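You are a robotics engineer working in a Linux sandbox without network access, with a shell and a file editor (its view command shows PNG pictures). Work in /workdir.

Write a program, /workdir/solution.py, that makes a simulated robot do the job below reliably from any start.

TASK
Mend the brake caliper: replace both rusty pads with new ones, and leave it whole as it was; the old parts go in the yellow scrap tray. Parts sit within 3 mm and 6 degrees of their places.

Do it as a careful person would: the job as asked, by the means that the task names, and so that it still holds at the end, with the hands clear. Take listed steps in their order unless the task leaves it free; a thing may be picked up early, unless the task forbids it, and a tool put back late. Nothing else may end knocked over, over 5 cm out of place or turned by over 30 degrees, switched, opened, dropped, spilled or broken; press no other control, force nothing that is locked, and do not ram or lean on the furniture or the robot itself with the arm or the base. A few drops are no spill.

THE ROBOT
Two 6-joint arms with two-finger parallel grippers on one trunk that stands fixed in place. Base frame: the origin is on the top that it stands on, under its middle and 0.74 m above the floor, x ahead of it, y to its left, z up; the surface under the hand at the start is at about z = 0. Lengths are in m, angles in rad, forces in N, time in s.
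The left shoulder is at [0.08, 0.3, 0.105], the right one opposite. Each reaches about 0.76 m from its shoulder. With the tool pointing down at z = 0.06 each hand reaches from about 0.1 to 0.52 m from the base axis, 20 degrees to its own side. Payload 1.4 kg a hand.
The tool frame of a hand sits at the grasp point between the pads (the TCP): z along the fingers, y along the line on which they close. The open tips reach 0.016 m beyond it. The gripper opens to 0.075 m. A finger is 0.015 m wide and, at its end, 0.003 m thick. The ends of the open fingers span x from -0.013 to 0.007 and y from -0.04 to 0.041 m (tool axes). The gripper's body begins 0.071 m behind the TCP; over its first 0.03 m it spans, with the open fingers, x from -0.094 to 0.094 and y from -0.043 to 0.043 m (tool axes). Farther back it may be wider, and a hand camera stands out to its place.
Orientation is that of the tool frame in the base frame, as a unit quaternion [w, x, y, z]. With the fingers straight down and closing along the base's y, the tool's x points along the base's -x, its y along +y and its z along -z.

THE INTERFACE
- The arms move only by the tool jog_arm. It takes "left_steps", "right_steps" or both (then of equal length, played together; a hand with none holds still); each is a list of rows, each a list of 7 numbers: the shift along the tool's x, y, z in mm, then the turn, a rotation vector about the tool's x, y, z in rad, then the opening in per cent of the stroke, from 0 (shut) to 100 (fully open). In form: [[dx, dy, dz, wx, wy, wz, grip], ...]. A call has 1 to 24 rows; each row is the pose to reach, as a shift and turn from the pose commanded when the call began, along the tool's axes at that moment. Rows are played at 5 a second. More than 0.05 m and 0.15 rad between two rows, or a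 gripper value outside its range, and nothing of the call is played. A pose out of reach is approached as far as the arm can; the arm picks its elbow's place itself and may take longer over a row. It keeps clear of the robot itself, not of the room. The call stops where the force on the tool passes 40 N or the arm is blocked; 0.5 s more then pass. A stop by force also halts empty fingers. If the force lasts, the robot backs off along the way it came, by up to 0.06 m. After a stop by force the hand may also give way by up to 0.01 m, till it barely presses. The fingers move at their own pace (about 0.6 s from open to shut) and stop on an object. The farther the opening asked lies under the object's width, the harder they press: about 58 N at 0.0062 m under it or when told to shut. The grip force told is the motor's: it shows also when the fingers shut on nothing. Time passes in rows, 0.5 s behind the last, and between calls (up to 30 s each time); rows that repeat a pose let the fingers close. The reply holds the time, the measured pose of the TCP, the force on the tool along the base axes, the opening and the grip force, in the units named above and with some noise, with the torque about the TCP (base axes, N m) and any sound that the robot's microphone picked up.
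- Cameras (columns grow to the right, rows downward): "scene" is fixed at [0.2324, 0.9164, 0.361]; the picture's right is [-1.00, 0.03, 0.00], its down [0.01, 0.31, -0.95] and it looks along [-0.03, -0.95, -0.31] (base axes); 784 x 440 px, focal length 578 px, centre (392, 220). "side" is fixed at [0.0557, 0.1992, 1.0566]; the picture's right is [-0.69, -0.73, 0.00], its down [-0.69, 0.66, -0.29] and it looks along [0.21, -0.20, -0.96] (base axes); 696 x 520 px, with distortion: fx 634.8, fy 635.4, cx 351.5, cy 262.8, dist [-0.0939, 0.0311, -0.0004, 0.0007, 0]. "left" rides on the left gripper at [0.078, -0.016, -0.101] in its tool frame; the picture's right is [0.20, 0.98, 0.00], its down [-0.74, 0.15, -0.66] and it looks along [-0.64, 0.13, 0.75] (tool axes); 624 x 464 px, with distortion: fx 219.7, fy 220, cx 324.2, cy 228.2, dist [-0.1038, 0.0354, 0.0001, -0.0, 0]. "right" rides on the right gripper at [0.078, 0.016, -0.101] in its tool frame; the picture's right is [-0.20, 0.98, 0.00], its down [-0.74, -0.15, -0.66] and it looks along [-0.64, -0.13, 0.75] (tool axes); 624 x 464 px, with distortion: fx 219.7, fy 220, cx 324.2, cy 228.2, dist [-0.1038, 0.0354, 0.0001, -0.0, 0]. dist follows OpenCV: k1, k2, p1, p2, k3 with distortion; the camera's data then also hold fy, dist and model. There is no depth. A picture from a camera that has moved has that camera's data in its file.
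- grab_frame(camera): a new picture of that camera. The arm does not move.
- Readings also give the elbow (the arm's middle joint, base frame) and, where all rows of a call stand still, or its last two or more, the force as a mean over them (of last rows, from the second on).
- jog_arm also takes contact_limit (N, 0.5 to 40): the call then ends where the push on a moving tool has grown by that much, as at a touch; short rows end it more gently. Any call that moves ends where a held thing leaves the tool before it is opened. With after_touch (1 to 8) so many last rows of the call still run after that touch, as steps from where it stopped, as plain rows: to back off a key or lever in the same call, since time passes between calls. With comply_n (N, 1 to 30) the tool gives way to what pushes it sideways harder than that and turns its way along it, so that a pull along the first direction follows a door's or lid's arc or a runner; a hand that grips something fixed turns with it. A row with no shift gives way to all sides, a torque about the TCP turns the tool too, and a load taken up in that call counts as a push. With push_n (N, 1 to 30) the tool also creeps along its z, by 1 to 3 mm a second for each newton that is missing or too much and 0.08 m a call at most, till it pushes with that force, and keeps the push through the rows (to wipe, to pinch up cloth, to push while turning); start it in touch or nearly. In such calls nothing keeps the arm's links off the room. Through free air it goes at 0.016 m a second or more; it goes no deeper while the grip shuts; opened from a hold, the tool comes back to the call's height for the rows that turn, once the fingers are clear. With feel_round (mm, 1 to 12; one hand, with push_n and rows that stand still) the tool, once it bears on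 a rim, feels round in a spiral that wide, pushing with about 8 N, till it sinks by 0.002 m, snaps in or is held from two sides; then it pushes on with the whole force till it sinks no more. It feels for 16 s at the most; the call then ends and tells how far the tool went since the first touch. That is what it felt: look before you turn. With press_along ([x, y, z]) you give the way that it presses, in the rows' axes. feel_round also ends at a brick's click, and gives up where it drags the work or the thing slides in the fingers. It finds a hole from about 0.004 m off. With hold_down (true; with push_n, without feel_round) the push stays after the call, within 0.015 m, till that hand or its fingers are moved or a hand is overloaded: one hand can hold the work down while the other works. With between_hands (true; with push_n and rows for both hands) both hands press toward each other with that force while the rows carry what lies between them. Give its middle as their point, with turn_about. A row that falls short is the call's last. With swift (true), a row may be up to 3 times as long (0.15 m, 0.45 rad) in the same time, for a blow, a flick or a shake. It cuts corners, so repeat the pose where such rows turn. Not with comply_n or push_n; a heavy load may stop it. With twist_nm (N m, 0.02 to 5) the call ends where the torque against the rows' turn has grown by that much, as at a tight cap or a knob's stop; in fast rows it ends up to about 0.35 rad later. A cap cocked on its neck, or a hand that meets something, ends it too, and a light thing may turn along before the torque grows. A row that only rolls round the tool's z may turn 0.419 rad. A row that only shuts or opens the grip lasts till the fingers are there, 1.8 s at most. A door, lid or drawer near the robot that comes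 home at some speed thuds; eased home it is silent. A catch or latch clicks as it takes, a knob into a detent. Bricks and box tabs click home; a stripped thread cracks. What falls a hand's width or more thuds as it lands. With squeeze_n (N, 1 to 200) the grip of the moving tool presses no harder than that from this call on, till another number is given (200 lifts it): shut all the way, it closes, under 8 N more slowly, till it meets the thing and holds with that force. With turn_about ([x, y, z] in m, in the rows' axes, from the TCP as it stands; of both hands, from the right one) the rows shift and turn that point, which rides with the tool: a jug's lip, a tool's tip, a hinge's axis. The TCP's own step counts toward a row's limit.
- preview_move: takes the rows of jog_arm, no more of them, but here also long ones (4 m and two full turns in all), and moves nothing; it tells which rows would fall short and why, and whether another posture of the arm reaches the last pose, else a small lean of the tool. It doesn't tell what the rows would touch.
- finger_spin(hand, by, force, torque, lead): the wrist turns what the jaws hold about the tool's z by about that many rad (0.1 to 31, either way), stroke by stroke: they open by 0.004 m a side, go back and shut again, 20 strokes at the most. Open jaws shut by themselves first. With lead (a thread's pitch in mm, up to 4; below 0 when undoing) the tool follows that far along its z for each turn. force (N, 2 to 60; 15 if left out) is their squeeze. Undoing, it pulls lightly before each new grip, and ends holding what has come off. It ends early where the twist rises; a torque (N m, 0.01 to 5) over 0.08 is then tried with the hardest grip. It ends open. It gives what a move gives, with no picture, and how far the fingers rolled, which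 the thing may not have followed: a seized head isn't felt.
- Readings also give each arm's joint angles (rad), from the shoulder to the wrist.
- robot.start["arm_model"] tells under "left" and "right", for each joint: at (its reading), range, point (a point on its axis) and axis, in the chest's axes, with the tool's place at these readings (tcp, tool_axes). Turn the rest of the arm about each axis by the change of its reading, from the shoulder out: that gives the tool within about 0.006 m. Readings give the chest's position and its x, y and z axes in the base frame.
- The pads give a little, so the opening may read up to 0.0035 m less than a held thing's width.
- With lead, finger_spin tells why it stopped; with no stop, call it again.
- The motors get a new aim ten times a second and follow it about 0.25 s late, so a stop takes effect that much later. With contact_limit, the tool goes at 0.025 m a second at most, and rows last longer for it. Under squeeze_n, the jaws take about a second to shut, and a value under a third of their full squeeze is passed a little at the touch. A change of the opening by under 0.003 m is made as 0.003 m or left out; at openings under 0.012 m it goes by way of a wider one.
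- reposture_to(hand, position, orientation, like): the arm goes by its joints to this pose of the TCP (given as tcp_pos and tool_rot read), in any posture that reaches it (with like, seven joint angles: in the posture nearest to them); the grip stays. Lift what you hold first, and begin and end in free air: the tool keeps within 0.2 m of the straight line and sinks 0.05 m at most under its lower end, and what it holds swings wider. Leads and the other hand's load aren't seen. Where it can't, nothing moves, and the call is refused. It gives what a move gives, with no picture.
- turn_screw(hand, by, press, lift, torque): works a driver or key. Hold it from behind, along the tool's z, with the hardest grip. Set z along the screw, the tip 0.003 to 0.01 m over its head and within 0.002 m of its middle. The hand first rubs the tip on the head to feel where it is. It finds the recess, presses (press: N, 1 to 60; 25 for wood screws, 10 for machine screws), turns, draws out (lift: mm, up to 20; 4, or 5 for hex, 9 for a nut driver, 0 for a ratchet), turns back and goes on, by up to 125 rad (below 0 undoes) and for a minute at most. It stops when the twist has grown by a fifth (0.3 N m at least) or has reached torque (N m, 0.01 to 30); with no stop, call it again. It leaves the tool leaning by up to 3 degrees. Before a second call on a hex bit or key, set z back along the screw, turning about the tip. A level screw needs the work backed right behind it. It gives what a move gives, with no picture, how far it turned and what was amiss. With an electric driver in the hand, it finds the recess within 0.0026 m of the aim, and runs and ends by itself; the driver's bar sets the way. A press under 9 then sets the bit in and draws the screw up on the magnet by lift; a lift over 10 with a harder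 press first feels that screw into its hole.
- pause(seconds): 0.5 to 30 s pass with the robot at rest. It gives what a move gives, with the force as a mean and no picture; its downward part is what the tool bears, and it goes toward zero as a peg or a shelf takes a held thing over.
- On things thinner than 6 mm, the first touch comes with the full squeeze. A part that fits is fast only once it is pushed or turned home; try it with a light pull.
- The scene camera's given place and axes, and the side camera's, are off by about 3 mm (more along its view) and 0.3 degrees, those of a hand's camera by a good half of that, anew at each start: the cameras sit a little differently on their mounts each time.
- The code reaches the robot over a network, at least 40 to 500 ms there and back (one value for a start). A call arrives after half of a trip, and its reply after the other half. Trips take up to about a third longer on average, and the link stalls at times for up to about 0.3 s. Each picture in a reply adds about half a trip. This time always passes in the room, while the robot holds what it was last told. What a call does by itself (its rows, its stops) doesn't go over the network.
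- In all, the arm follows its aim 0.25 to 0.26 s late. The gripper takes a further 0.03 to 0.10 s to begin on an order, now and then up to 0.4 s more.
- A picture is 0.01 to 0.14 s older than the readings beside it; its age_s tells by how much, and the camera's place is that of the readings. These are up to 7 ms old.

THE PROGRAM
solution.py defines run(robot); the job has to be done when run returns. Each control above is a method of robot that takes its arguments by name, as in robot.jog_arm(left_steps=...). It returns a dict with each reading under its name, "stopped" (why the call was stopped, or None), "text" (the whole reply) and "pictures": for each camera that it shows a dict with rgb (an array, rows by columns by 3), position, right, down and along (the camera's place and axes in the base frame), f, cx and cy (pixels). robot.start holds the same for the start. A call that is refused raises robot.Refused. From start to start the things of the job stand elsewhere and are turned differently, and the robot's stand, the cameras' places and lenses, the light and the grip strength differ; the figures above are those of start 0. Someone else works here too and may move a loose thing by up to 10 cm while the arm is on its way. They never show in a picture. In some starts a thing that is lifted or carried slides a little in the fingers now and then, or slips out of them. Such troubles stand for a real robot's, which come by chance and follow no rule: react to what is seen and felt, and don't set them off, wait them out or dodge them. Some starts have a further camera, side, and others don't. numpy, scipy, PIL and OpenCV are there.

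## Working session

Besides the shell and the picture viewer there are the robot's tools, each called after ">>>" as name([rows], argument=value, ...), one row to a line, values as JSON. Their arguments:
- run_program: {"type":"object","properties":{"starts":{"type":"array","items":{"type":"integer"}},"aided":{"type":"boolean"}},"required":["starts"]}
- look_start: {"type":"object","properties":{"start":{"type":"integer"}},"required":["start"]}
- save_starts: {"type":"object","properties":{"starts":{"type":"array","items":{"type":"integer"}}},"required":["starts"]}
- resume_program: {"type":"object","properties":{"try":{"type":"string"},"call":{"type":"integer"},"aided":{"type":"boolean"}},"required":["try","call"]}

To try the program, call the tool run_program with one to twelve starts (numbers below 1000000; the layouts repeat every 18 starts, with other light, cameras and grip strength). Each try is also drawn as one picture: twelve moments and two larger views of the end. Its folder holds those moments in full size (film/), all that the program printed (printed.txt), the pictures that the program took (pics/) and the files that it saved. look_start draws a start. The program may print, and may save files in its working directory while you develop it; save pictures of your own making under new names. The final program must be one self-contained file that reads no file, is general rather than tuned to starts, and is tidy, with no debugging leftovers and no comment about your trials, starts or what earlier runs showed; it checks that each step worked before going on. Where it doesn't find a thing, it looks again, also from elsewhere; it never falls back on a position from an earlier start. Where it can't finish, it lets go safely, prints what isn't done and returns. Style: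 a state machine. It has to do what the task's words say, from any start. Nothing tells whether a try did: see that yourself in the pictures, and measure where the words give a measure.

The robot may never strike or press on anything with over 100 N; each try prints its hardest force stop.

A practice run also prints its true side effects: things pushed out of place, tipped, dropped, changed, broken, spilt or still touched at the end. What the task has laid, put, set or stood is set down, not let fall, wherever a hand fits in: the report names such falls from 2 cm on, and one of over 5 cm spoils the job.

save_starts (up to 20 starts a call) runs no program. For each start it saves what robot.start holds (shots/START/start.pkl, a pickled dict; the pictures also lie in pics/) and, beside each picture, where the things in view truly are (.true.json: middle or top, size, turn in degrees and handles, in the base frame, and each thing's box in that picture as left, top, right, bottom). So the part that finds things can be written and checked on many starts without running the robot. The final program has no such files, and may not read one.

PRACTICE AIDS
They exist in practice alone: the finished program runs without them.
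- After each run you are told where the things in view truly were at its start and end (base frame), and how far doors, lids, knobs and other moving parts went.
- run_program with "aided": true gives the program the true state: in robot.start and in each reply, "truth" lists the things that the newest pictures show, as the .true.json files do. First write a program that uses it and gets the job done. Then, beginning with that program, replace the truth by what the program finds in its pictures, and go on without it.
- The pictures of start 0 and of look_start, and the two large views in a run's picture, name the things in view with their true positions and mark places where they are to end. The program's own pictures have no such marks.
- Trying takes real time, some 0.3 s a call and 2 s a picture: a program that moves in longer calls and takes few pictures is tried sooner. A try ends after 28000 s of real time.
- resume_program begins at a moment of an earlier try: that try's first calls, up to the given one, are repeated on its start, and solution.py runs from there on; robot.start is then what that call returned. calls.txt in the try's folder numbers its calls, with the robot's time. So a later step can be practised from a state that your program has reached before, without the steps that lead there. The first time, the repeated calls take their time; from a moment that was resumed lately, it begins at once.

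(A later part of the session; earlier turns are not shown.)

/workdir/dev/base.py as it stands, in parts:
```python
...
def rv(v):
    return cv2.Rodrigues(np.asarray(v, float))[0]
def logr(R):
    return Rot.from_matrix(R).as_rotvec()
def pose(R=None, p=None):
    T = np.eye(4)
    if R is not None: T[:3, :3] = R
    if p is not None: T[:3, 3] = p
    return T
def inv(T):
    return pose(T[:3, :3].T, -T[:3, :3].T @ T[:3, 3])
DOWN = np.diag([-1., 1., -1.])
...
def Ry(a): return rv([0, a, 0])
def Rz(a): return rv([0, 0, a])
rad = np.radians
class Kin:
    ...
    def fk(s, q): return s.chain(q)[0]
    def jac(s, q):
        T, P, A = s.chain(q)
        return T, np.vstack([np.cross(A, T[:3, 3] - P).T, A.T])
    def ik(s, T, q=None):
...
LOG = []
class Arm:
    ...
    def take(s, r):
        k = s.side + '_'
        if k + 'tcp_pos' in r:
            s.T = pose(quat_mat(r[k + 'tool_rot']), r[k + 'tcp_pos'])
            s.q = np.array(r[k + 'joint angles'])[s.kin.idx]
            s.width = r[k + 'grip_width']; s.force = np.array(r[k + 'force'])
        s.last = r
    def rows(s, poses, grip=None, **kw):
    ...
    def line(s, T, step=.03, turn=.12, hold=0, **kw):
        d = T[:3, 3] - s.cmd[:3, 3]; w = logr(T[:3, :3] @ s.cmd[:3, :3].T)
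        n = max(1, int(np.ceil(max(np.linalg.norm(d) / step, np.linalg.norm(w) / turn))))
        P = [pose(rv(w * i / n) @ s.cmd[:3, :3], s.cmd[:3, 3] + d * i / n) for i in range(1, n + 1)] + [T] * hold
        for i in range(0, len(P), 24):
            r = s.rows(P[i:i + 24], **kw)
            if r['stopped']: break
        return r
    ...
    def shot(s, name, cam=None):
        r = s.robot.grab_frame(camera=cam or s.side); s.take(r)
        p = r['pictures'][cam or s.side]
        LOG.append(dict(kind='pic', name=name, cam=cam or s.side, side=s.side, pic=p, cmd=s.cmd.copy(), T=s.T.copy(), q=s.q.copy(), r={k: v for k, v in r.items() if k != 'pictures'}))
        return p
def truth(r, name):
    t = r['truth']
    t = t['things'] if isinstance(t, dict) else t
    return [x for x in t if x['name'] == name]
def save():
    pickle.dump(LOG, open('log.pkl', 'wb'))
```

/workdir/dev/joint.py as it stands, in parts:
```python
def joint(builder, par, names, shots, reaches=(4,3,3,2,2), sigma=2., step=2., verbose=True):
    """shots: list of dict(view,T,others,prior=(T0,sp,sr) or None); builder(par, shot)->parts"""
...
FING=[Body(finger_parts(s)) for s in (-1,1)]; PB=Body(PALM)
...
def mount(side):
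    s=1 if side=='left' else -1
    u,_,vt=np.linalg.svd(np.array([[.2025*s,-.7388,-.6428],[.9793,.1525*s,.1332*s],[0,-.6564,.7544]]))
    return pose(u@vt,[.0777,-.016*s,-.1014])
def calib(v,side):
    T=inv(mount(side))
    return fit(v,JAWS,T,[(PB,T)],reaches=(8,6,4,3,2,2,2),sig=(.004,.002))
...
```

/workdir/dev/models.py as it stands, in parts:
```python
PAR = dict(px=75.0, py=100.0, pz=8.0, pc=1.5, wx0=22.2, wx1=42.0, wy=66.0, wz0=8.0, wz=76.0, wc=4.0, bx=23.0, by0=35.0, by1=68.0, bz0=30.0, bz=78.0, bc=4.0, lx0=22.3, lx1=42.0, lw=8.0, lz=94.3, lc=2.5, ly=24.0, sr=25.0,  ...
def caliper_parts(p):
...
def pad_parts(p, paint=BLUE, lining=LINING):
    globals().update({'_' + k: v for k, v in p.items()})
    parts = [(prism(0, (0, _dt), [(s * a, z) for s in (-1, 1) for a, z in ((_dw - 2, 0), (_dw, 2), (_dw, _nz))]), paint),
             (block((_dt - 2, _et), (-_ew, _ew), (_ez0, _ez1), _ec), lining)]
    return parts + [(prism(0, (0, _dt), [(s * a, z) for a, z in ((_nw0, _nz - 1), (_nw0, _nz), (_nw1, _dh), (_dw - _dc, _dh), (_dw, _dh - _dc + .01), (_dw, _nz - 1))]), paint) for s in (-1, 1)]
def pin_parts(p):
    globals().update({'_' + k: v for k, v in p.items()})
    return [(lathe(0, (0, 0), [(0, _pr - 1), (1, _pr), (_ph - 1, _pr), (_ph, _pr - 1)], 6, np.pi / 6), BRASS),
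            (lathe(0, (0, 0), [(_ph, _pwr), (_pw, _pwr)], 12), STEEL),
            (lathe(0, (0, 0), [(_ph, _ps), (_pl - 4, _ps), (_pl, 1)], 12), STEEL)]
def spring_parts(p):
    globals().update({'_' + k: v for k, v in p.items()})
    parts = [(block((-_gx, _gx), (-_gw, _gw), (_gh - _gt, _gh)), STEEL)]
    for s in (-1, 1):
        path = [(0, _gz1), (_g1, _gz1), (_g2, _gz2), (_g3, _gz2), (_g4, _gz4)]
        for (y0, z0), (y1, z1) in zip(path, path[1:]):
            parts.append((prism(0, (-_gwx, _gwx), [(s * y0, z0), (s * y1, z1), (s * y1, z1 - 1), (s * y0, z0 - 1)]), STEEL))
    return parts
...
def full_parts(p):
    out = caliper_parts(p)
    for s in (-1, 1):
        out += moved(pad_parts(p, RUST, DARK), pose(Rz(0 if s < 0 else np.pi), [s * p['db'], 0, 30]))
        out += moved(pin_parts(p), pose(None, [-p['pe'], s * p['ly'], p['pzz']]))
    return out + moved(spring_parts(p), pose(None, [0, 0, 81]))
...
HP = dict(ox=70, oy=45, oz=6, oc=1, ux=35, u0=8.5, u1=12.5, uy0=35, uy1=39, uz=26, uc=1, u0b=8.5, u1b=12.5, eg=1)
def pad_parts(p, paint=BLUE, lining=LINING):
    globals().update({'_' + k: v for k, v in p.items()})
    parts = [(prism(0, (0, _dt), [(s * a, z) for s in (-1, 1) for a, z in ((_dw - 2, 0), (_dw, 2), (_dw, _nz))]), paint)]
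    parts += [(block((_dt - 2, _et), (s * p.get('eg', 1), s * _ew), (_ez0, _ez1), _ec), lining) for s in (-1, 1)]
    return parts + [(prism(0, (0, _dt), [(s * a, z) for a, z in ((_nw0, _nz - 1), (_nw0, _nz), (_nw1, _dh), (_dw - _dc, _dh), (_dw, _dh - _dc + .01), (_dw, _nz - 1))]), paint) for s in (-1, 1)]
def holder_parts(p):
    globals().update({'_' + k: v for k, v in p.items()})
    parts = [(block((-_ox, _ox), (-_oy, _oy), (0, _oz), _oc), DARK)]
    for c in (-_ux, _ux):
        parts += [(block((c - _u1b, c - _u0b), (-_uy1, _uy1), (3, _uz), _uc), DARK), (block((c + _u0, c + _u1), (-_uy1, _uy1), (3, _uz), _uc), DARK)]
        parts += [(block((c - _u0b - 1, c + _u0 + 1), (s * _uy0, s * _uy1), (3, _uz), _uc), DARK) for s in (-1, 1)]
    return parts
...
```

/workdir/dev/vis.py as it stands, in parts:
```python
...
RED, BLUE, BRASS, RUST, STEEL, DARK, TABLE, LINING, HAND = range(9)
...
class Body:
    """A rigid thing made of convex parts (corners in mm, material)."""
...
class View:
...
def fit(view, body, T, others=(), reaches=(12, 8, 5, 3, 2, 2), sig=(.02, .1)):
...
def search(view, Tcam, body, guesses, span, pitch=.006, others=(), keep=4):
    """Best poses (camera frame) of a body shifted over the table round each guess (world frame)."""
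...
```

View /workdir/v/c.png

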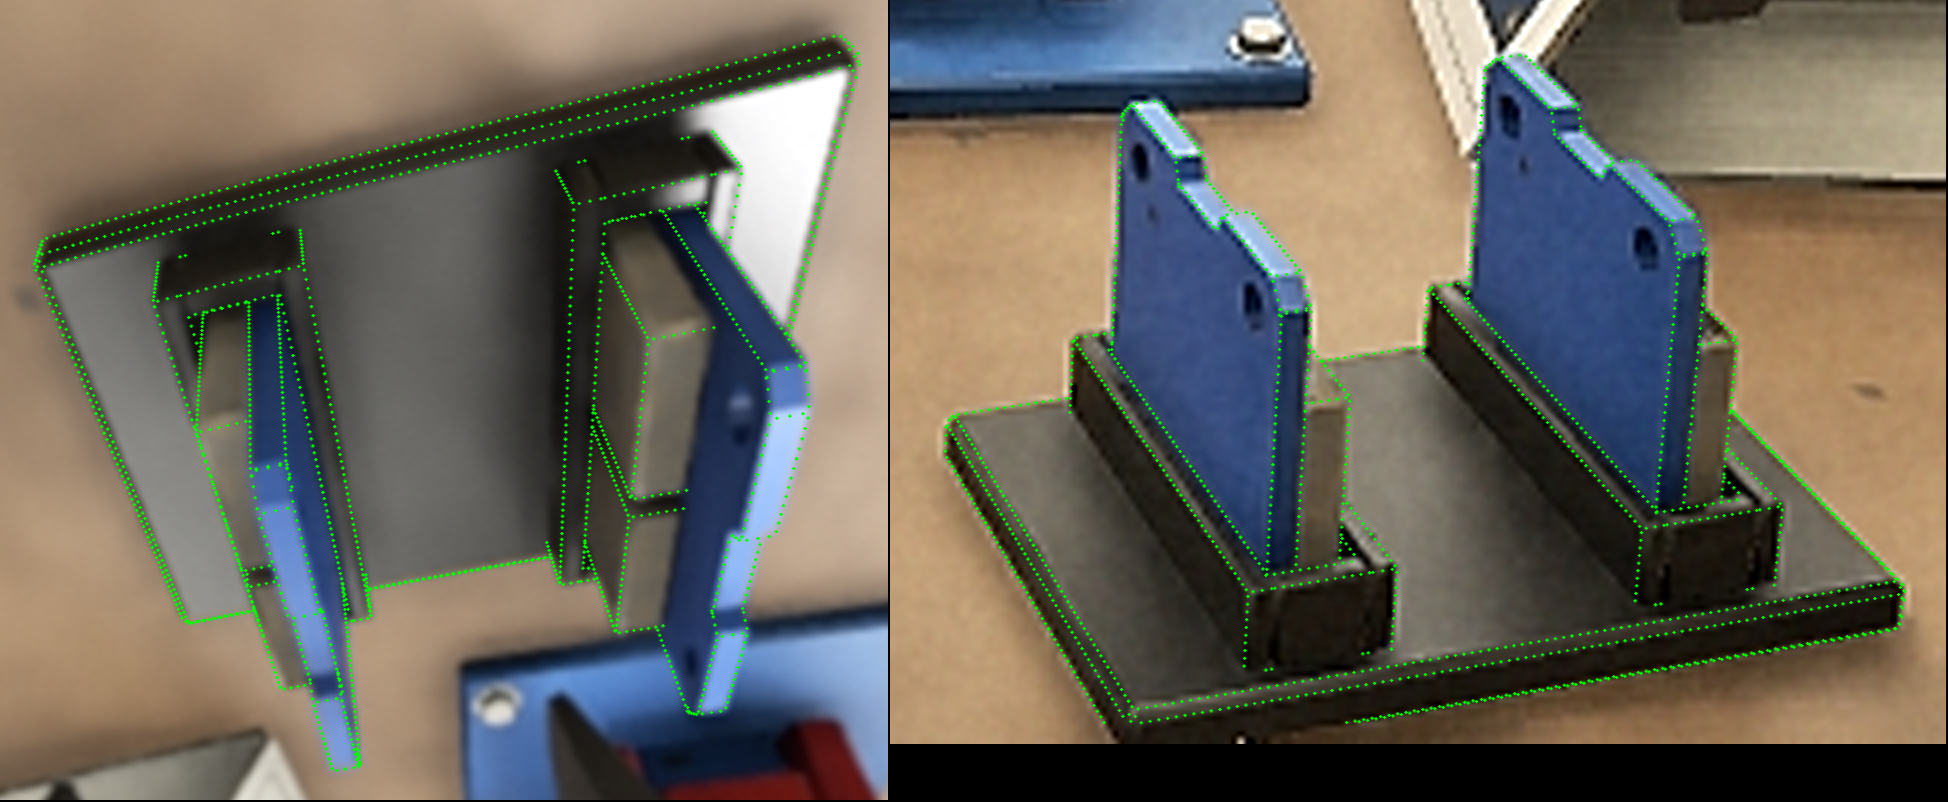

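```bash
cd /workdir; python3 - <<'E'
import re,pickle
s=open('dev/models.py').read()
s=re.sub(r"HP = dict\(.*\)","HP = dict(ox=70, oy=45, oz=10, oc=1.5, ux=35, u0=8.1, u1=13, uy0=35.7, uy1=39.3, uz=25, uc=0, u0b=8.1, u1b=13, eg=1.9)\nPAR.update(HP); PAR.update(dt=5, dc=4.3, nw0=8, nw1=10, nz=62, ew=30, et=15, ez1=42, ec=0, dw=34)",s)
open('dev/models.py','w').write(s)
E
cat > dev/reach.py <<'E'
exec(open('dev/base.py').read())
import json,glob
st=pickle.load(open('shots/0/start.pkl','rb')); K={s:Kin(st,s) for s in('left','right')}
lay=[]
for s in range(18):
    th={t['name']:t for f in glob.glob(f'shots/{s}/pics/*.true.json') for t in json.load(open(f))['things']}
    lay.append((th['pad spring']['centre'][:2],th['pad holder']['centre'][:2],th['pad holder']['yaw']+90,th['leaflet']['centre'][:2],th['leaflet']['yaw']+90))
pickle.dump(lay,open('dev/lay.pkl','wb'))
def margin(side,T):
    k=K[side]; q0=k.at.copy(); d=T[:3,3]-k.pt[0]; q0[0]=np.arctan2(d[1],d[0])*k.ax[0][2]
    q=k.ik(T,q0)
    if q is None: return -99
    q[5]=(q[5]+np.pi)%(2*np.pi)-np.pi
    return int(np.degrees(min((q-k.range[:,0]).min(),(k.range[:,1]-q).min())))
def tool(head,tilt,p): return pose(Rz(rad(head))@Ry(rad(-tilt))@DOWN,p)
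if __name__=='__main__':
  for c in sorted({tuple(l[0]) for l in lay}):
    print(c,'pin',[min(margin('left',tool(0,a,[c[0]+dx,c[1]+dy,z])) for dx in(-.055,-.125) for dy in(-.024,.024) for z in(.09,.13)) for a in(15,25,35,45)],
      'Lface',[min(margin('left',tool(-90,a,[c[0]+dx,c[1],z])) for dx in(-.02,.02) for z in(.095,.165)) for a in(10,20,25,30,35)],
      'Rface',[min(margin('right',tool(90,a,[c[0]+dx,c[1],z])) for dx in(-.02,) for z in(.095,.165)) for a in(20,30,40,50)])
  for i,(c,h,psi,_,_) in enumerate(lay):
    print(i,c,h,psi,'R',[min(margin('right',tool(psi+90,a,np.r_[h,z]+Rz(rad(psi))@[dx,0,0])) for dx in(-.04,.03) for z in(.075,.12)) for a in(0,10,20,30)],
      'L',[min(margin('left',tool(psi-90,a,np.r_[h,z]+Rz(rad(psi))@[dx,0,0])) for dx in(-.04,.03) for z in(.075,.12)) for a in(20,30)])
E
python3 dev/reach.py
```

```text
(0.26, 0.05) pin [14, 14, 14, 11] Lface [8, 17, 21, 26, 30] Rface [17, 30, 43, 52]
(0.26, 0.1) pin [12, 13, 11, 8] Lface [9, 15, 19, 22, 25] Rface [11, 28, 44, 59]
(0.31, -0.05) pin [7, 12, 15, 17] Lface [-99, 7, 15, 22, 29] Rface [16, 25, 34, 44]
(0.31, 0.0) pin [13, 17, 19, 21] Lface [0, 12, 18, 23, 29] Rface [15, 27, 38, 50]
(0.31, 0.05) pin [16, 19, 22, 23] Lface [4, 13, 18, 22, 27] Rface [12, 26, 40, 54]
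(0.36, -0.05) pin [3, 14, 19, 24] Lface [-99, -99, 4, 14, 22] Rface [12, 21, 31, 40]
(0.36, 0.05) pin [17, 23, 28, 33] Lface [-2, 8, 13, 17, 22] Rface [5, 21, 35, 50]
(0.36, 0.1) pin [19, 25, 30, 35] Lface [1, 9, 12, 16, 19] Rface [-99, 15, 34, 50]
(0.36, 0.15) pin [20, 26, 31, 31] Lface [3, 8, 10, 12, 14] Rface [-99, -99, 29, 49]
0 [0.31, 0.05] [0.178, -0.078] -36.0 R [13, 22, 31, 38] L [16, 25]
1 [0.36, 0.1] [0.241, -0.105] 0.0 R [12, 19, 26, 32] L [20, 36]
2 [0.36, -0.05] [0.393, -0.261] 6.0 R [9, 9, 7, 5] L [-99, -99]
3 [0.31, -0.05] [0.365, -0.307] 11.0 R [12, 9, 5, 0] L [-99, -99]
4 [0.26, 0.1] [0.336, -0.081] 2.0 R [5, 13, 20, 27] L [9, 27]
5 [0.36, 0.1] [0.328, -0.138] -3.0 R [10, 16, 21, 27] L [-99, 14]
6 [0.36, 0.1] [0.282, -0.156] 24.0 R [13, 14, 13, 12] L [-99, 34]
7 [0.36, 0.15] [0.197, -0.061] 40.0 R [12, 15, 17, 19] L [27, 41]
8 [0.26, 0.1] [0.159, -0.099] -18.0 R [13, 21, 29, 34] L [22, 35]
9 [0.26, 0.05] [0.346, -0.208] 30.0 R [12, 9, 5, 0] L [-99, -99]
10 [0.26, 0.1] [0.147, -0.054] -29.0 R [13, 22, 31, 40] L [23, 33]
11 [0.31, 0.05] [0.23, -0.136] 38.0 R [11, 12, 10, 8] L [16, 35]
12 [0.31, 0.05] [0.331, -0.149] 0.0 R [10, 15, 20, 24] L [-99, -99]
13 [0.36, 0.1] [0.217, -0.089] 23.0 R [13, 17, 21, 24] L [28, 43]
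14 [0.36, 0.05] [0.348, -0.175] 10.0 R [10, 12, 14, 14] L [-99, -99]
15 [0.36, 0.15] [0.312, -0.106] -25.0 R [9, 19, 29, 40] L [-99, 5]
16 [0.36, 0.15] [0.385, -0.078] 12.0 R [-1, 5, 10, 15] L [-99, 25]
17 [0.31, 0.0] [0.3, -0.201] 26.0 R [12, 11, 8, 4] L [-99, -99]
```

```bash
cd /workdir; cat > dev/exp.py <<'E'
OUT = open('out.txt', 'w')
def say(*a): print(*a, file=OUT, flush=True)
def toolT(head, tilt, p, at=(0, 0, 0)):
    R = Rz(rad(head)) @ Ry(rad(-tilt)) @ DOWN
    return pose(R, (np.array(p, float) - R @ np.array(at, float)) / 1000)
def diff(A, B): return np.r_[(A[:3, 3] - B[:3, 3]) * 1000, np.degrees(logr(A[:3, :3] @ B[:3, :3].T))]
CAL = Body(caliper_parts(PAR), 3); OLD = Body(pad_parts(PAR, RUST, DARK)); NEW = Body(pad_parts(PAR)); PIN = Body(pin_parts(PAR)); SPR = Body(spring_parts(PAR)); HOLD = Body(holder_parts(PAR), 3)
FULL = Body(full_parts(PAR), 3)
def mm(x=0, y=0, z=0, yaw=0): return pose(Rz(rad(yaw)), np.array([x, y, z]) / 1000)
class Hand(Arm):
    def __init__(s, robot, side):
        super().__init__(robot, side); s.d = np.zeros(6); s.tool = inv(mount(side))
    def true(s): return s.kin.fk(s.q + s.d) @ inv(s.kin.fk(s.q)) @ s.T
    def aim(s, G):
        q = s.kin.ik(G, s.q + s.d); return s.kin.fk(q - s.d)
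    def go(s, G, **kw):
        r = s.line(s.aim(G), **kw); return r
    def settle(s, G, n=4, tol=.5):
        for i in range(n):
            e = diff(s.true(), G); say('   settle', e.round(2))
            if np.abs(e[:3]).max() < tol and np.abs(e[3:]).max() < .4: break
            s.rows([pose(rv(-rad(e[3:])) @ s.cmd[:3, :3], s.cmd[:3, 3] - e[:3] / 1000)])
    def hand(s): return [(FING[0], s.tool @ mm(y=-s.width * 500)), (FING[1], s.tool @ mm(y=s.width * 500)), (PB, s.tool)]
    def cam(s): return s.true() @ inv(s.tool)
    def look(s, name):
        v = View(s.shot(name)); LOG[-1].update(tool=s.tool, w=s.width, cam_est=s.cam()); return v
    def learn(s, Tcam):
        G = Tcam @ s.tool @ inv(s.T) @ s.kin.fk(s.q)
        s.d = s.kin.ik(G, s.q + s.d) - s.q
        LOG[-1].update(cam_est=s.cam())
    def see(s, name, C, body=CAL, things=(), first=False):
        v = s.look(name); cam = s.cam(); others = s.hand() + [(b, inv(cam) @ T) for b, T in things]
        if first:
            f = search(v, cam, body, [C @ mm(z=z, yaw=a) for a in (-6, -3, 0, 3, 6) for z in (-8, 0, 8)], .03, .003, others)
            P, q, n = max((fit(v, body, T, others, reaches=(10, 8, 5, 3, 3, 2)) for _, T in f[:2]), key=lambda r: r[1])
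        else:
            P, q, n = fit(v, body, inv(cam) @ C, others, reaches=(8, 5, 3, 2, 2), sig=(.005, .02))
        before = s.true(); s.learn(C @ inv(P))
        say(name, 'q', round(q, 2), n, 'moved', diff(s.true(), before).round(1), 'd', np.degrees(s.d).round(2))
        return v
    def state(s, tag, G=None):
        say(tag, 'F', s.force, 'w', s.width, s.last.get(s.side + '_grip_force'), '' if G is None else diff(s.true(), G).round(1), s.last['stopped'] or '', [l for l in s.last['text'].split('\n') if 'sound' in l or 'heard' in l])
def tr(r, name): return [(t['centre'], t['yaw'], t['tilt']) for t in truth(r, name)]
E
cat > dev/e3.py <<'E'
def run(robot):
    L = Hand(robot, 'left')
    c = truth(robot.start, 'pad spring')[0]['centre']; C = pose(None, [c[0], c[1], 0])
    try:
        L.go(pose(DOWN, [.26, .3, .15]))
        L.tool = calib(L.look('cal'), 'left')[0]
        L.go(C @ toolT(0, 15, [-40, 0, 150])); L.see('first', C, FULL, first=True)
        for y in (24, -24):
            G = lambda dx=0, dz=0: C @ toolT(0, 30, [-54 + dx, y, 87.5 + dz], (-1.5, 0, 8))
            L.go(G(-5, 25), grip=40); L.see('above', C)
            L.go(G(0, 0), step=.01); L.see('at', C); L.settle(G())
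            L.rows([L.cmd] * 4, grip=0); L.state('shut', G()); L.see('shut', C)
            base = L.cmd.copy()
            for dx in (-5, -10, -15, -20, -30, -45, -60, -66):
                L.line(mm(dx) @ base, step=.005); L.state(f'pull{dx}', G(dx)); say('    ', tr(L.last, 'pad pin'))
                if dx in (-30, -60): L.see(f'pull{dx}', C)
            L.see('out', C); L.settle(G(-68)); L.see('out2', C); say(tr(L.last, 'pad pin'))
            L.rows([L.cmd] * 4, grip=40); L.state('open', G(-68))
            L.go(G(-68, 30)); L.see('free', C); say(tr(L.last, 'pad pin'))
        L.go(C @ toolT(-90, 25, [-30, 0, 130]), grip=100); L.see('side', C); L.shot('scene', 'scene')
        L.take(robot.pause(seconds=30)); L.take(robot.pause(seconds=30)); L.see('side2', C); say(tr(L.last, 'pad pin'))
    finally:
        save()
E
cat > mk.sh <<'E'
cat dev/base.py dev/vis.py dev/models.py dev/joint.py dev/exp.py dev/$1.py > solution.py
E
sh mk.sh e3
```

```text
(no output)
```

>>> run_program(starts=[0], aided=true)

```text
start 0: the program crashed; ended at 27 s after 26 calls; force stops 0; side effects: bp pin0 is still touched; picture: runs/005_start0/film.png
truly, at the start (base frame, m): new blue pad middle [0.15, -0.057, 0.043], turned -126.0 degrees; new blue pad middle [0.207, -0.098, 0.043], turned -126.0 degrees; pad spring middle [0.31, 0.05, 0.087], turned -90.0 degrees; pad pin middle [0.302, 0.074, 0.087], turned -90.0 degrees; pad pin middle [0.302, 0.026, 0.087], turned -90.0 degrees; rusty pad middle [0.296, 0.05, 0.063], turned -90.0 degrees; rusty pad middle [0.324, 0.05, 0.063], turned 90.0 degrees; scrap top [0.27, 0.305, 0.004], turned -90.0 degrees; yellow scrap tray middle [0.27, 0.305, 0.014], turned -90.0 degrees; brake fluid bottle middle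 [0.63, -0.37, 0.088], turned -90.0 degrees; copper grease can middle [0.62, -0.47, 0.108], turned -105.0 degrees; leaflet middle [0.531, 0.02, 0.133], turned -105.0 degrees; pad holder middle [0.178, -0.078, 0.013], turned -126.0 degrees; brake pad box middle [0.62, 0.54, 0.038], turned -86.0 degrees
truly, at the end (base frame, m): new blue pad middle [0.15, -0.057, 0.043], turned -126.0 degrees; new blue pad middle [0.207, -0.098, 0.043], turned -126.0 degrees; pad spring middle [0.31, 0.05, 0.087], turned -90.0 degrees; pad pin middle [0.281, 0.074, 0.087], turned -90.0 degrees; pad pin middle [0.302, 0.026, 0.087], turned -90.0 degrees; rusty pad middle [0.296, 0.05, 0.063], turned -90.0 degrees; rusty pad middle [0.324, 0.05, 0.063], turned 90.0 degrees; scrap top [0.27, 0.305, 0.004], turned -90.0 degrees; pad holder middle [0.178, -0.078, 0.013], turned -126.0 degrees; brake fluid bottle middle [0.63, -0.37, 0.088], turned -90.0 degrees; yellow scrap tray middle [0.27, 0.305, 0.014], turned -90.0 degrees; copper grease can middle [0.62, -0.47, 0.108], turned -105.0 degrees; leaflet middle [0.531, 0.02, 0.133], turned -105.0 degrees
Traceback (most recent call last):
  File "solution.py", line 518, in run
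    L.see('out', C); L.settle(G(-68)); L.see('out2', C); say(tr(L.last, 'pad pin'))
                     ~~~~~~~~^^^^^^^^
  File "solution.py", line 480, in settle
    s.rows([pose(rv(-rad(e[3:])) @ s.cmd[:3, :3], s.cmd[:3, 3] - e[:3] / 1000)])
    ~~~~~~^^^^^^^^^^^^^^^^^^^^^^^^^^^^^^^^^^^^^^^^^^^^^^^^^^^^^^^^^^^^^^^^^^^^^^
  File "solution.py", line 75, in rows
    r = s.robot.jog_arm(**{s.side + '_steps': rows}, **kw)
Refused: row 1 steps farther than a row can; nothing moved
```

```bash
cd /workdir; cat runs/005_start0/out.txt | cut -c1-170
```

```text
first q 0.79 1259 moved [ 1.9  5.4 -1.6  0.6  0.2  4.9] d [-0.78  0.14  0.13  1.17  0.84  4.13]
above q 0.69 698 moved [ 0.5  1.3 -1.3 -0.  -0.1  0. ] d [-0.99 -0.08  0.64  0.75  0.83  3.92]
at q 0.55 531 moved [-0.5 -1.1 -0.3  0.2 -0.2  0. ] d [-0.6   0.23  0.43  0.92  1.2   4.28]
   settle [ 0.45 -1.07  0.85  0.18 -0.21  0.14]
   settle [-0.45 -0.06 -0.83  0.33 -0.22  0.06]
   settle [ 0.52 -0.74 -0.07 -0.16  0.17  0.19]
   settle [-0.22  0.52  0.23 -0.    0.17 -0.01]
shut F [ 0.6 -2.2  0.5] w 0.0135 57.6 [-0.8 -0.4 -0.5 -0.1  0.  -0.2]  []
shut q 0.58 534 moved [ 1.1  0.4 -0.3 -0.4  0.5 -0.1] d [-1.24  0.17  0.5   0.63  0.38  3.72]
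pull-5 F [ 3.4 -3.  -0.1] w 0.0135 57.6 [ 4.3 -0.9 -0.8 -0.6 -0.1 -0.1]  []
     [([0.302, 0.074, 0.087], -90.0, 90), ([0.302, 0.026, 0.087], -90.0, 90)]
pull-10 F [ 6.6 -1.9 -0.4] w 0.0135 58.0 [ 8.5 -1.6 -0.3 -0.6 -1.   0.2]  []
     [([0.302, 0.074, 0.087], -90.0, 89), ([0.302, 0.026, 0.087], -90.0, 90)]
pull-15 F [ 9.3 -1.2 -4. ] w 0.0135 57.8 [12.7 -2.1 -0.1 -0.6 -2.1  0.2]  []
     [([0.302, 0.074, 0.087], -90.0, 89), ([0.302, 0.026, 0.087], -90.0, 90)]
pull-20 F [12.5 -1.7 -6.4] w 0.0135 58.3 [16.8 -1.9  0.3 -0.3 -3.2  0.6]  []
     [([0.302, 0.074, 0.087], -90.0, 89), ([0.302, 0.026, 0.087], -90.0, 90)]
pull-30 F [ 17.3  -1.9 -10.4] w 0.0135 57.4 [22.6 -2.1  0.2 -0.  -5.1  0.8]  []
     [([0.299, 0.074, 0.087], -90.0, 89), ([0.302, 0.026, 0.087], -90.0, 90)]
pull-30 q 0.59 503 moved [ 4.5  1.9 -0.5  0.1 -0.5  0.2] d [-2.01  0.15  0.8  -0.2   0.64  2.92]
pull-45 F [ 20.9  -0.9 -13. ] w 0.0135 57.5 [32.4 -1.  -0.2  0.5 -7.1  1.1]  []
     [([0.29, 0.074, 0.087], -90.0, 89), ([0.302, 0.026, 0.087], -90.0, 90)]
pull-60 F [ 23.   -2.8 -20.5] w 0.0135 57.8 [35.7 -1.6  2.5  0.1 -8.3  1.6]  []
     [([0.282, 0.074, 0.087], -90.0, 89), ([0.302, 0.026, 0.087], -90.0, 90)]
pull-60 q 0.69 634 moved [ 1.8  1.3  1.8 -0.1  0.3  0.3] d [-2.69  0.05  0.39  0.2   0.2   2.59]
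pull-66 F [ 26.   -1.8 -22.7] w 0.0135 58.0 [41.6 -0.9  4.4  0.1 -9.   2.3]  []
     [([0.281, 0.074, 0.087], -90.0, 89), ([0.302, 0.026, 0.087], -90.0, 90)]
out q 0.69 620 moved [ 0.6  0.6 -0.1 -0.  -0.  -0. ] d [-2.86 -0.1   0.56  0.    0.18  2.36]
   settle [44.22 -0.27  4.4   0.06 -9.03  2.27]
```

```bash
cd /workdir; cat > dev/t7.py <<'E'
exec(open('dev/base.py').read())
K=Kin(pickle.load(open('shots/0/start.pkl','rb')),'left')
for l in pickle.load(open('runs/005_start0/log.pkl','rb')):
    if l['kind']!='jog': continue
    q=K.ik(l['T'],l['q']); qc=K.ik(l['cmd'],q); T,J=K.jac(q); r=l['r']
    tau=-J.T@np.r_[r['left_force'],r['left_ft_torque']]
    print(np.degrees(qc-q).round(2),tau.round(2),(tau/(qc-q)).round(0),r['left_ft_torque'])
E
python3 dev/t7.py | cut -c1-200
```

```text
[ 0.03 -0.18  0.03  0.16  0.23 -0.2 ] [-0.13  0.16  0.75  0.47  0.08 -0.04] [-225.  -51. 1684.  170.   19.   12.] [0.04, -0.02, 0.01]
[-0.22 -0.09 -0.17  0.1   0.11 -0.13] [-0.05 -0.6  -1.23 -0.71  0.06  0.09] [  13.  401.  426. -412.   29.  -42.] [-0.03, 0.02, -0.01]
[-0.3  -0.23  0.08  0.02  0.04 -0.07] [-0.13  0.21  0.57  0.33  0.05 -0.03] [ 25. -53. 411. 887.  71.  21.] [0.0, 0.03, -0.03]
[ 0.16 -0.02  0.26 -0.14  0.    0.06] [-0.42  0.25  0.64  0.34  0.18 -0.09] [ -149.  -894.   141.  -135. 70242.   -92.] [0.04, 0.01, 0.03]
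[-0.15 -0.18  0.2  -0.19 -0.45 -0.21] [ 0.01  0.22  0.63  0.38 -0.09 -0.02] [  -6.  -71.  177. -116.   12.    5.] [0.03, -0.03, -0.01]
[-0.01 -0.37  0.4  -0.18 -0.25 -0.32] [ 0.16  0.05  0.02 -0.03 -0.12  0.04] [-625.   -7.    3.    8.   28.   -7.] [0.02, -0.02, -0.01]
[ 0.1  -0.31  0.43 -0.34 -0.09 -0.25] [-0.19 -0.07  0.46  0.49  0.14 -0.13] [-109.   13.   62.  -83.  -88.   31.] [-0.04, 0.02, 0.03]
[ 0.12 -0.27  0.23 -0.09  0.02 -0.22] [-0.05  0.35  0.2  -0.1  -0.01  0.01] [-26. -74.  50.  61. -38.  -3.] [0.01, 0.0, 0.01]
[-0.03 -0.23  0.25 -0.18 -0.01 -0.25] [-0.27  0.13  0.72  0.52  0.12 -0.08] [ 528.  -34.  168. -162. -635.   20.] [0.02, 0.01, 0.0]
[ 0.32 -0.44  0.27  0.6  -0.33  0.06] [ 0.16 -0.12  1.02  0.89 -0.   -0.05] [ 29.  15. 216.  86.   0. -53.] [0.03, 0.19, -0.07]
[ 0.48 -0.64  0.32  1.29 -1.14  0.25] [ 1.1  -0.16  1.15  1.07 -0.52  0.01] [131.  14. 204.  47.  26.   2.] [0.0, 0.17, -0.09]
[ 0.64 -0.64  0.07  2.3  -1.99  0.64] [ 1.74 -1.09  0.29  1.08 -0.77  0.14] [155.  98. 219.  27.  22.  12.] [-0.04, 0.14, -0.22]
[ 0.73 -0.9   0.14  2.74 -3.14  0.76] [ 2.41 -1.74  0.06  1.38 -0.98  0.08] [190. 111.  26.  29.  18.   6.] [-0.07, 0.2, -0.2]
[ 0.77 -0.99 -0.3   3.97 -4.9   1.08] [ 3.43 -2.74 -0.56  1.66 -1.55  0.18] [253. 159. 109.  24.  18.  10.] [-0.01, 0.01, -0.28]
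[ 0.92 -1.37 -0.35  4.64 -6.45  1.53] [ 4.42 -3.3  -1.3   1.57 -1.91  0.21] [274. 137. 212.  19.  17.   8.] [-0.09, 0.05, -0.33]
[ 1.06 -1.05 -0.36  4.65 -7.62  1.17] [ 4.75 -5.08 -3.07  1.65 -1.74  0.01] [256. 277. 483.  20.  13.   1.] [-0.11, -0.03, -0.21]
[ 1.33 -1.27 -0.45  5.21 -8.59  1.28] [ 5.59 -5.58 -3.74  1.53 -2.02  0.05] [242. 252. 480.  17.  13.   2.] [-0.15, -0.03, -0.24]
```

```bash
cd /workdir; cat >> dev/exp.py <<'E'
STIFF = np.array([130., 130, 130, 11, 11, 11])
def press(s, G, F, n=2, **kw):
    q = s.kin.ik(G, s.q + s.d) - s.d
    J = s.kin.jac(q)[1]
    T = s.kin.fk(q + J[:3].T @ np.asarray(F, float) / STIFF)
    return s.line(T, step=.012, turn=.05, **kw)
Hand.press = press
E
cat > dev/e3.py <<'E'
def run(robot):
    L = Hand(robot, 'left')
    c = truth(robot.start, 'pad spring')[0]['centre']; C = pose(None, [c[0], c[1], 0])
    try:
        L.go(pose(DOWN, [.26, .3, .15]))
        L.tool = calib(L.look('cal'), 'left')[0]
        L.go(C @ toolT(0, 15, [-40, 0, 150])); L.see('first', C, FULL, first=True)
        for y in (24, -24):
            G = lambda dx=0, dz=0: C @ toolT(0, 30, [-54 + dx, y, 87.5 + dz], (-1.5, 0, 8))
            px = lambda: [(round((t['centre'][0] - c[0]) * 1000 + 8), t['centre'][2], t['yaw'], t['tilt']) for t in truth(L.last, 'pad pin') if abs(t['centre'][1] - c[1] - y / 1000) < .02]
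            L.go(G(-5, 25), grip=40); L.see('above', C)
            L.go(G(0, 0), step=.01); L.settle(G(), 2)
            L.rows([L.cmd] * 4, grip=0); L.state('shut', G())
            for F in range(3, 36, 3):
                L.press(G(), [-F, 0, 0]); L.state(f'F{F}', G()); say('    ', px())
                if diff(L.true(), G())[0] < -4 - .3 * F: break
            for i in range(8):
                x = diff(L.true(), G())[0]; goal = max(x - 15, -68)
                L.press(G(goal), [-1, 0, 0]); L.state(f'x{goal:.0f}', G(goal)); say('    ', px())
                if i == 1: L.see('mid', C)
                if goal == -68: break
            L.see('out', C); L.settle(G(-68), 3); L.see('out2', C); say(px())
            L.rows([L.cmd] * 4, grip=40); L.state('open', G(-68))
            L.go(G(-68, 30)); L.see('free', C); say(px())
        L.go(C @ toolT(-90, 25, [-30, 0, 130]), grip=100); L.see('side', C); L.shot('scene', 'scene')
        L.take(robot.pause(seconds=30)); L.take(robot.pause(seconds=30)); L.see('side2', C); say(tr(L.last, 'pad pin'))
    finally:
        save()
E
sh mk.sh e3
```

```text
(no output)
```

>>> run_program(starts=[0], aided=true)

```text
start 0: the program crashed; ended at 28 s after 26 calls; force stops 0; side effects: bp pin0 is still touched; picture: runs/006_start0/film.png
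truly, at the start (base frame, m): new blue pad middle [0.15, -0.057, 0.043], turned -126.0 degrees; new blue pad middle [0.207, -0.098, 0.043], turned -126.0 degrees; pad spring middle [0.31, 0.05, 0.087], turned -90.0 degrees; pad pin middle [0.302, 0.074, 0.087], turned -90.0 degrees; pad pin middle [0.302, 0.026, 0.087], turned -90.0 degrees; rusty pad middle [0.296, 0.05, 0.063], turned -90.0 degrees; rusty pad middle [0.324, 0.05, 0.063], turned 90.0 degrees; scrap top [0.27, 0.305, 0.004], turned -90.0 degrees; yellow scrap tray middle [0.27, 0.305, 0.014], turned -90.0 degrees; brake fluid bottle middle [0.63, -0.37, 0.088], turned -90.0 degrees; copper grease can middle [0.62, -0.47, 0.108], turned -105.0 degrees; leaflet middle [0.531, 0.02, 0.133], turned -105.0 degrees; pad holder middle [0.178, -0.078, 0.013], turned -126.0 degrees; brake pad box middle [0.62, 0.54, 0.038], turned -86.0 degrees
truly, at the end (base frame, m): new blue pad middle [0.15, -0.057, 0.043], turned -126.0 degrees; new blue pad middle [0.207, -0.098, 0.043], turned -126.0 degrees; pad spring middle [0.31, 0.05, 0.087], turned -90.0 degrees; pad pin middle [0.291, 0.074, 0.087], turned -90.0 degrees; pad pin middle [0.302, 0.026, 0.087], turned -90.0 degrees; rusty pad middle [0.296, 0.05, 0.063], turned -90.0 degrees; rusty pad middle [0.324, 0.05, 0.063], turned 90.0 degrees; scrap top [0.27, 0.305, 0.004], turned -90.0 degrees; pad holder middle [0.178, -0.078, 0.013], turned -126.0 degrees; yellow scrap tray middle [0.27, 0.305, 0.014], turned -90.0 degrees; brake fluid bottle middle [0.63, -0.37, 0.088], turned -90.0 degrees; copper grease can middle [0.62, -0.47, 0.108], turned -105.0 degrees; leaflet middle [0.531, 0.02, 0.133], turned -105.0 degrees
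Traceback (most recent call last):
  File "solution.py", line 530, in run
    L.see('out', C); L.settle(G(-68), 3); L.see('out2', C); say(px())
                     ~~~~~~~~^^^^^^^^^^^
  File "solution.py", line 480, in settle
    s.rows([pose(rv(-rad(e[3:])) @ s.cmd[:3, :3], s.cmd[:3, 3] - e[:3] / 1000)])
    ~~~~~~^^^^^^^^^^^^^^^^^^^^^^^^^^^^^^^^^^^^^^^^^^^^^^^^^^^^^^^^^^^^^^^^^^^^^^
  File "solution.py", line 75, in rows
    r = s.robot.jog_arm(**{s.side + '_steps': rows}, **kw)
Refused: row 1 steps farther than a row can; nothing moved
```

```bash
cd /workdir; cat runs/006_start0/out.txt | tr -s ' ' | sed -z 's/\n \[(/ [(/g' | cut -c1-170
```

```text
first q 0.78 1261 moved [ 2.4 4.7 -1.8 0.6 0.3 4.7] d [-0.75 0.34 -0.06 1.15 0.82 4. ]
above q 0.72 706 moved [ 0.8 2.4 -1.3 -0.1 0. 0.2] d [-1.2 -0.1 0.63 0.69 0.66 3.78]
 settle [ 0.83 -0.31 0.73 0.03 0.02 -0.04]
 settle [-0.69 0.26 -0.25 0.32 0.13 -0.2 ]
shut F [-1.3 2.6 0.9] w 0.0135 58.6 [ 0.3 0.8 0. 0.2 -0.1 0. ] []
F3 F [2.7 1.2 1. ] w 0.0135 57.7 [-1.9 -0.6 -0.7 -0. 0.2 -0.2] [] [(0, 0.087, -90.0, 90)]
F6 F [ 6.5 -0.2 2.6] w 0.0135 57.6 [-3.3 -0. -0.9 0. 0.5 -0.4] [] [(0, 0.087, -90.0, 90)]
F9 F [7.1 0.7 2.3] w 0.0135 57.4 [-4.3 0.2 -1.2 0.5 0.8 -0.5] [] [(0, 0.087, -90.0, 90)]
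F12 F [11.6 -0.5 2.6] w 0.0135 58.1 [-7. 0.2 -1.7 0.4 0.9 -0.8] [] [(-2, 0.087, -90.0, 90)]
F15 F [13.3 -0.3 6.7] w 0.0135 57.4 [-10.4 -0.3 -2.5 0.7 1.7 -1. ] [] [(-5, 0.087, -90.0, 91)]
x-25 F [11.8 -2.3 -4.2] w 0.0135 58.1 [11.6 -1.5 1.2 -0. -2.6 0.5] [] [(-10, 0.087, -90.0, 89)]
x-29 F [12.6 -1.1 -4.3] w 0.0135 58.3 [14.4 -1.4 1.1 0.3 -3.3 0.5] [] [(-11, 0.087, -90.0, 89)]
mid q 0.62 547 moved [ 3.8 1.2 -0.9 -0. -0. 0.1] d [-2.06 -0. 0.8 0. 0.44 2.98]
x-26 F [12.1 1.5 -8.4] w 0.0135 58.1 [14.8 -0.2 0.1 0.5 -3.6 0.5] [] [(-11, 0.087, -90.0, 89)]
x-26 F [ 13.7 1.9 -10.6] w 0.0135 58.5 [14.8 -0.3 0.3 0.8 -3.6 0.4] [] [(-11, 0.087, -90.0, 89)]
x-26 F [13.1 -0.9 -5.8] w 0.0135 57.9 [15.1 -0.3 0.3 0.6 -3.5 0.5] [] [(-11, 0.087, -90.0, 89)]
x-26 F [12.2 2. -7.5] w 0.0135 58.2 [14.9 -0.4 0.2 0.7 -3.5 0.5] [] [(-11, 0.087, -90.0, 89)]
x-26 F [12.1 0.6 -7.5] w 0.0135 58.3 [14.9 -0.4 0.2 0.7 -3.5 0.5] [] [(-11, 0.087, -90.0, 89)]
x-26 F [11.9 1.2 -7. ] w 0.0135 58.0 [15. -0.4 0.2 0.8 -3.6 0.4] [] [(-11, 0.087, -90.0, 89)]
out q 0.68 579 moved [-0.1 0.2 0.3 0.1 0. 0.1] d [-2.04 0.06 0.65 0.26 0.5 3.07]
 settle [56.83 -0.18 0.56 0.91 -3.55 0.5 ]
```

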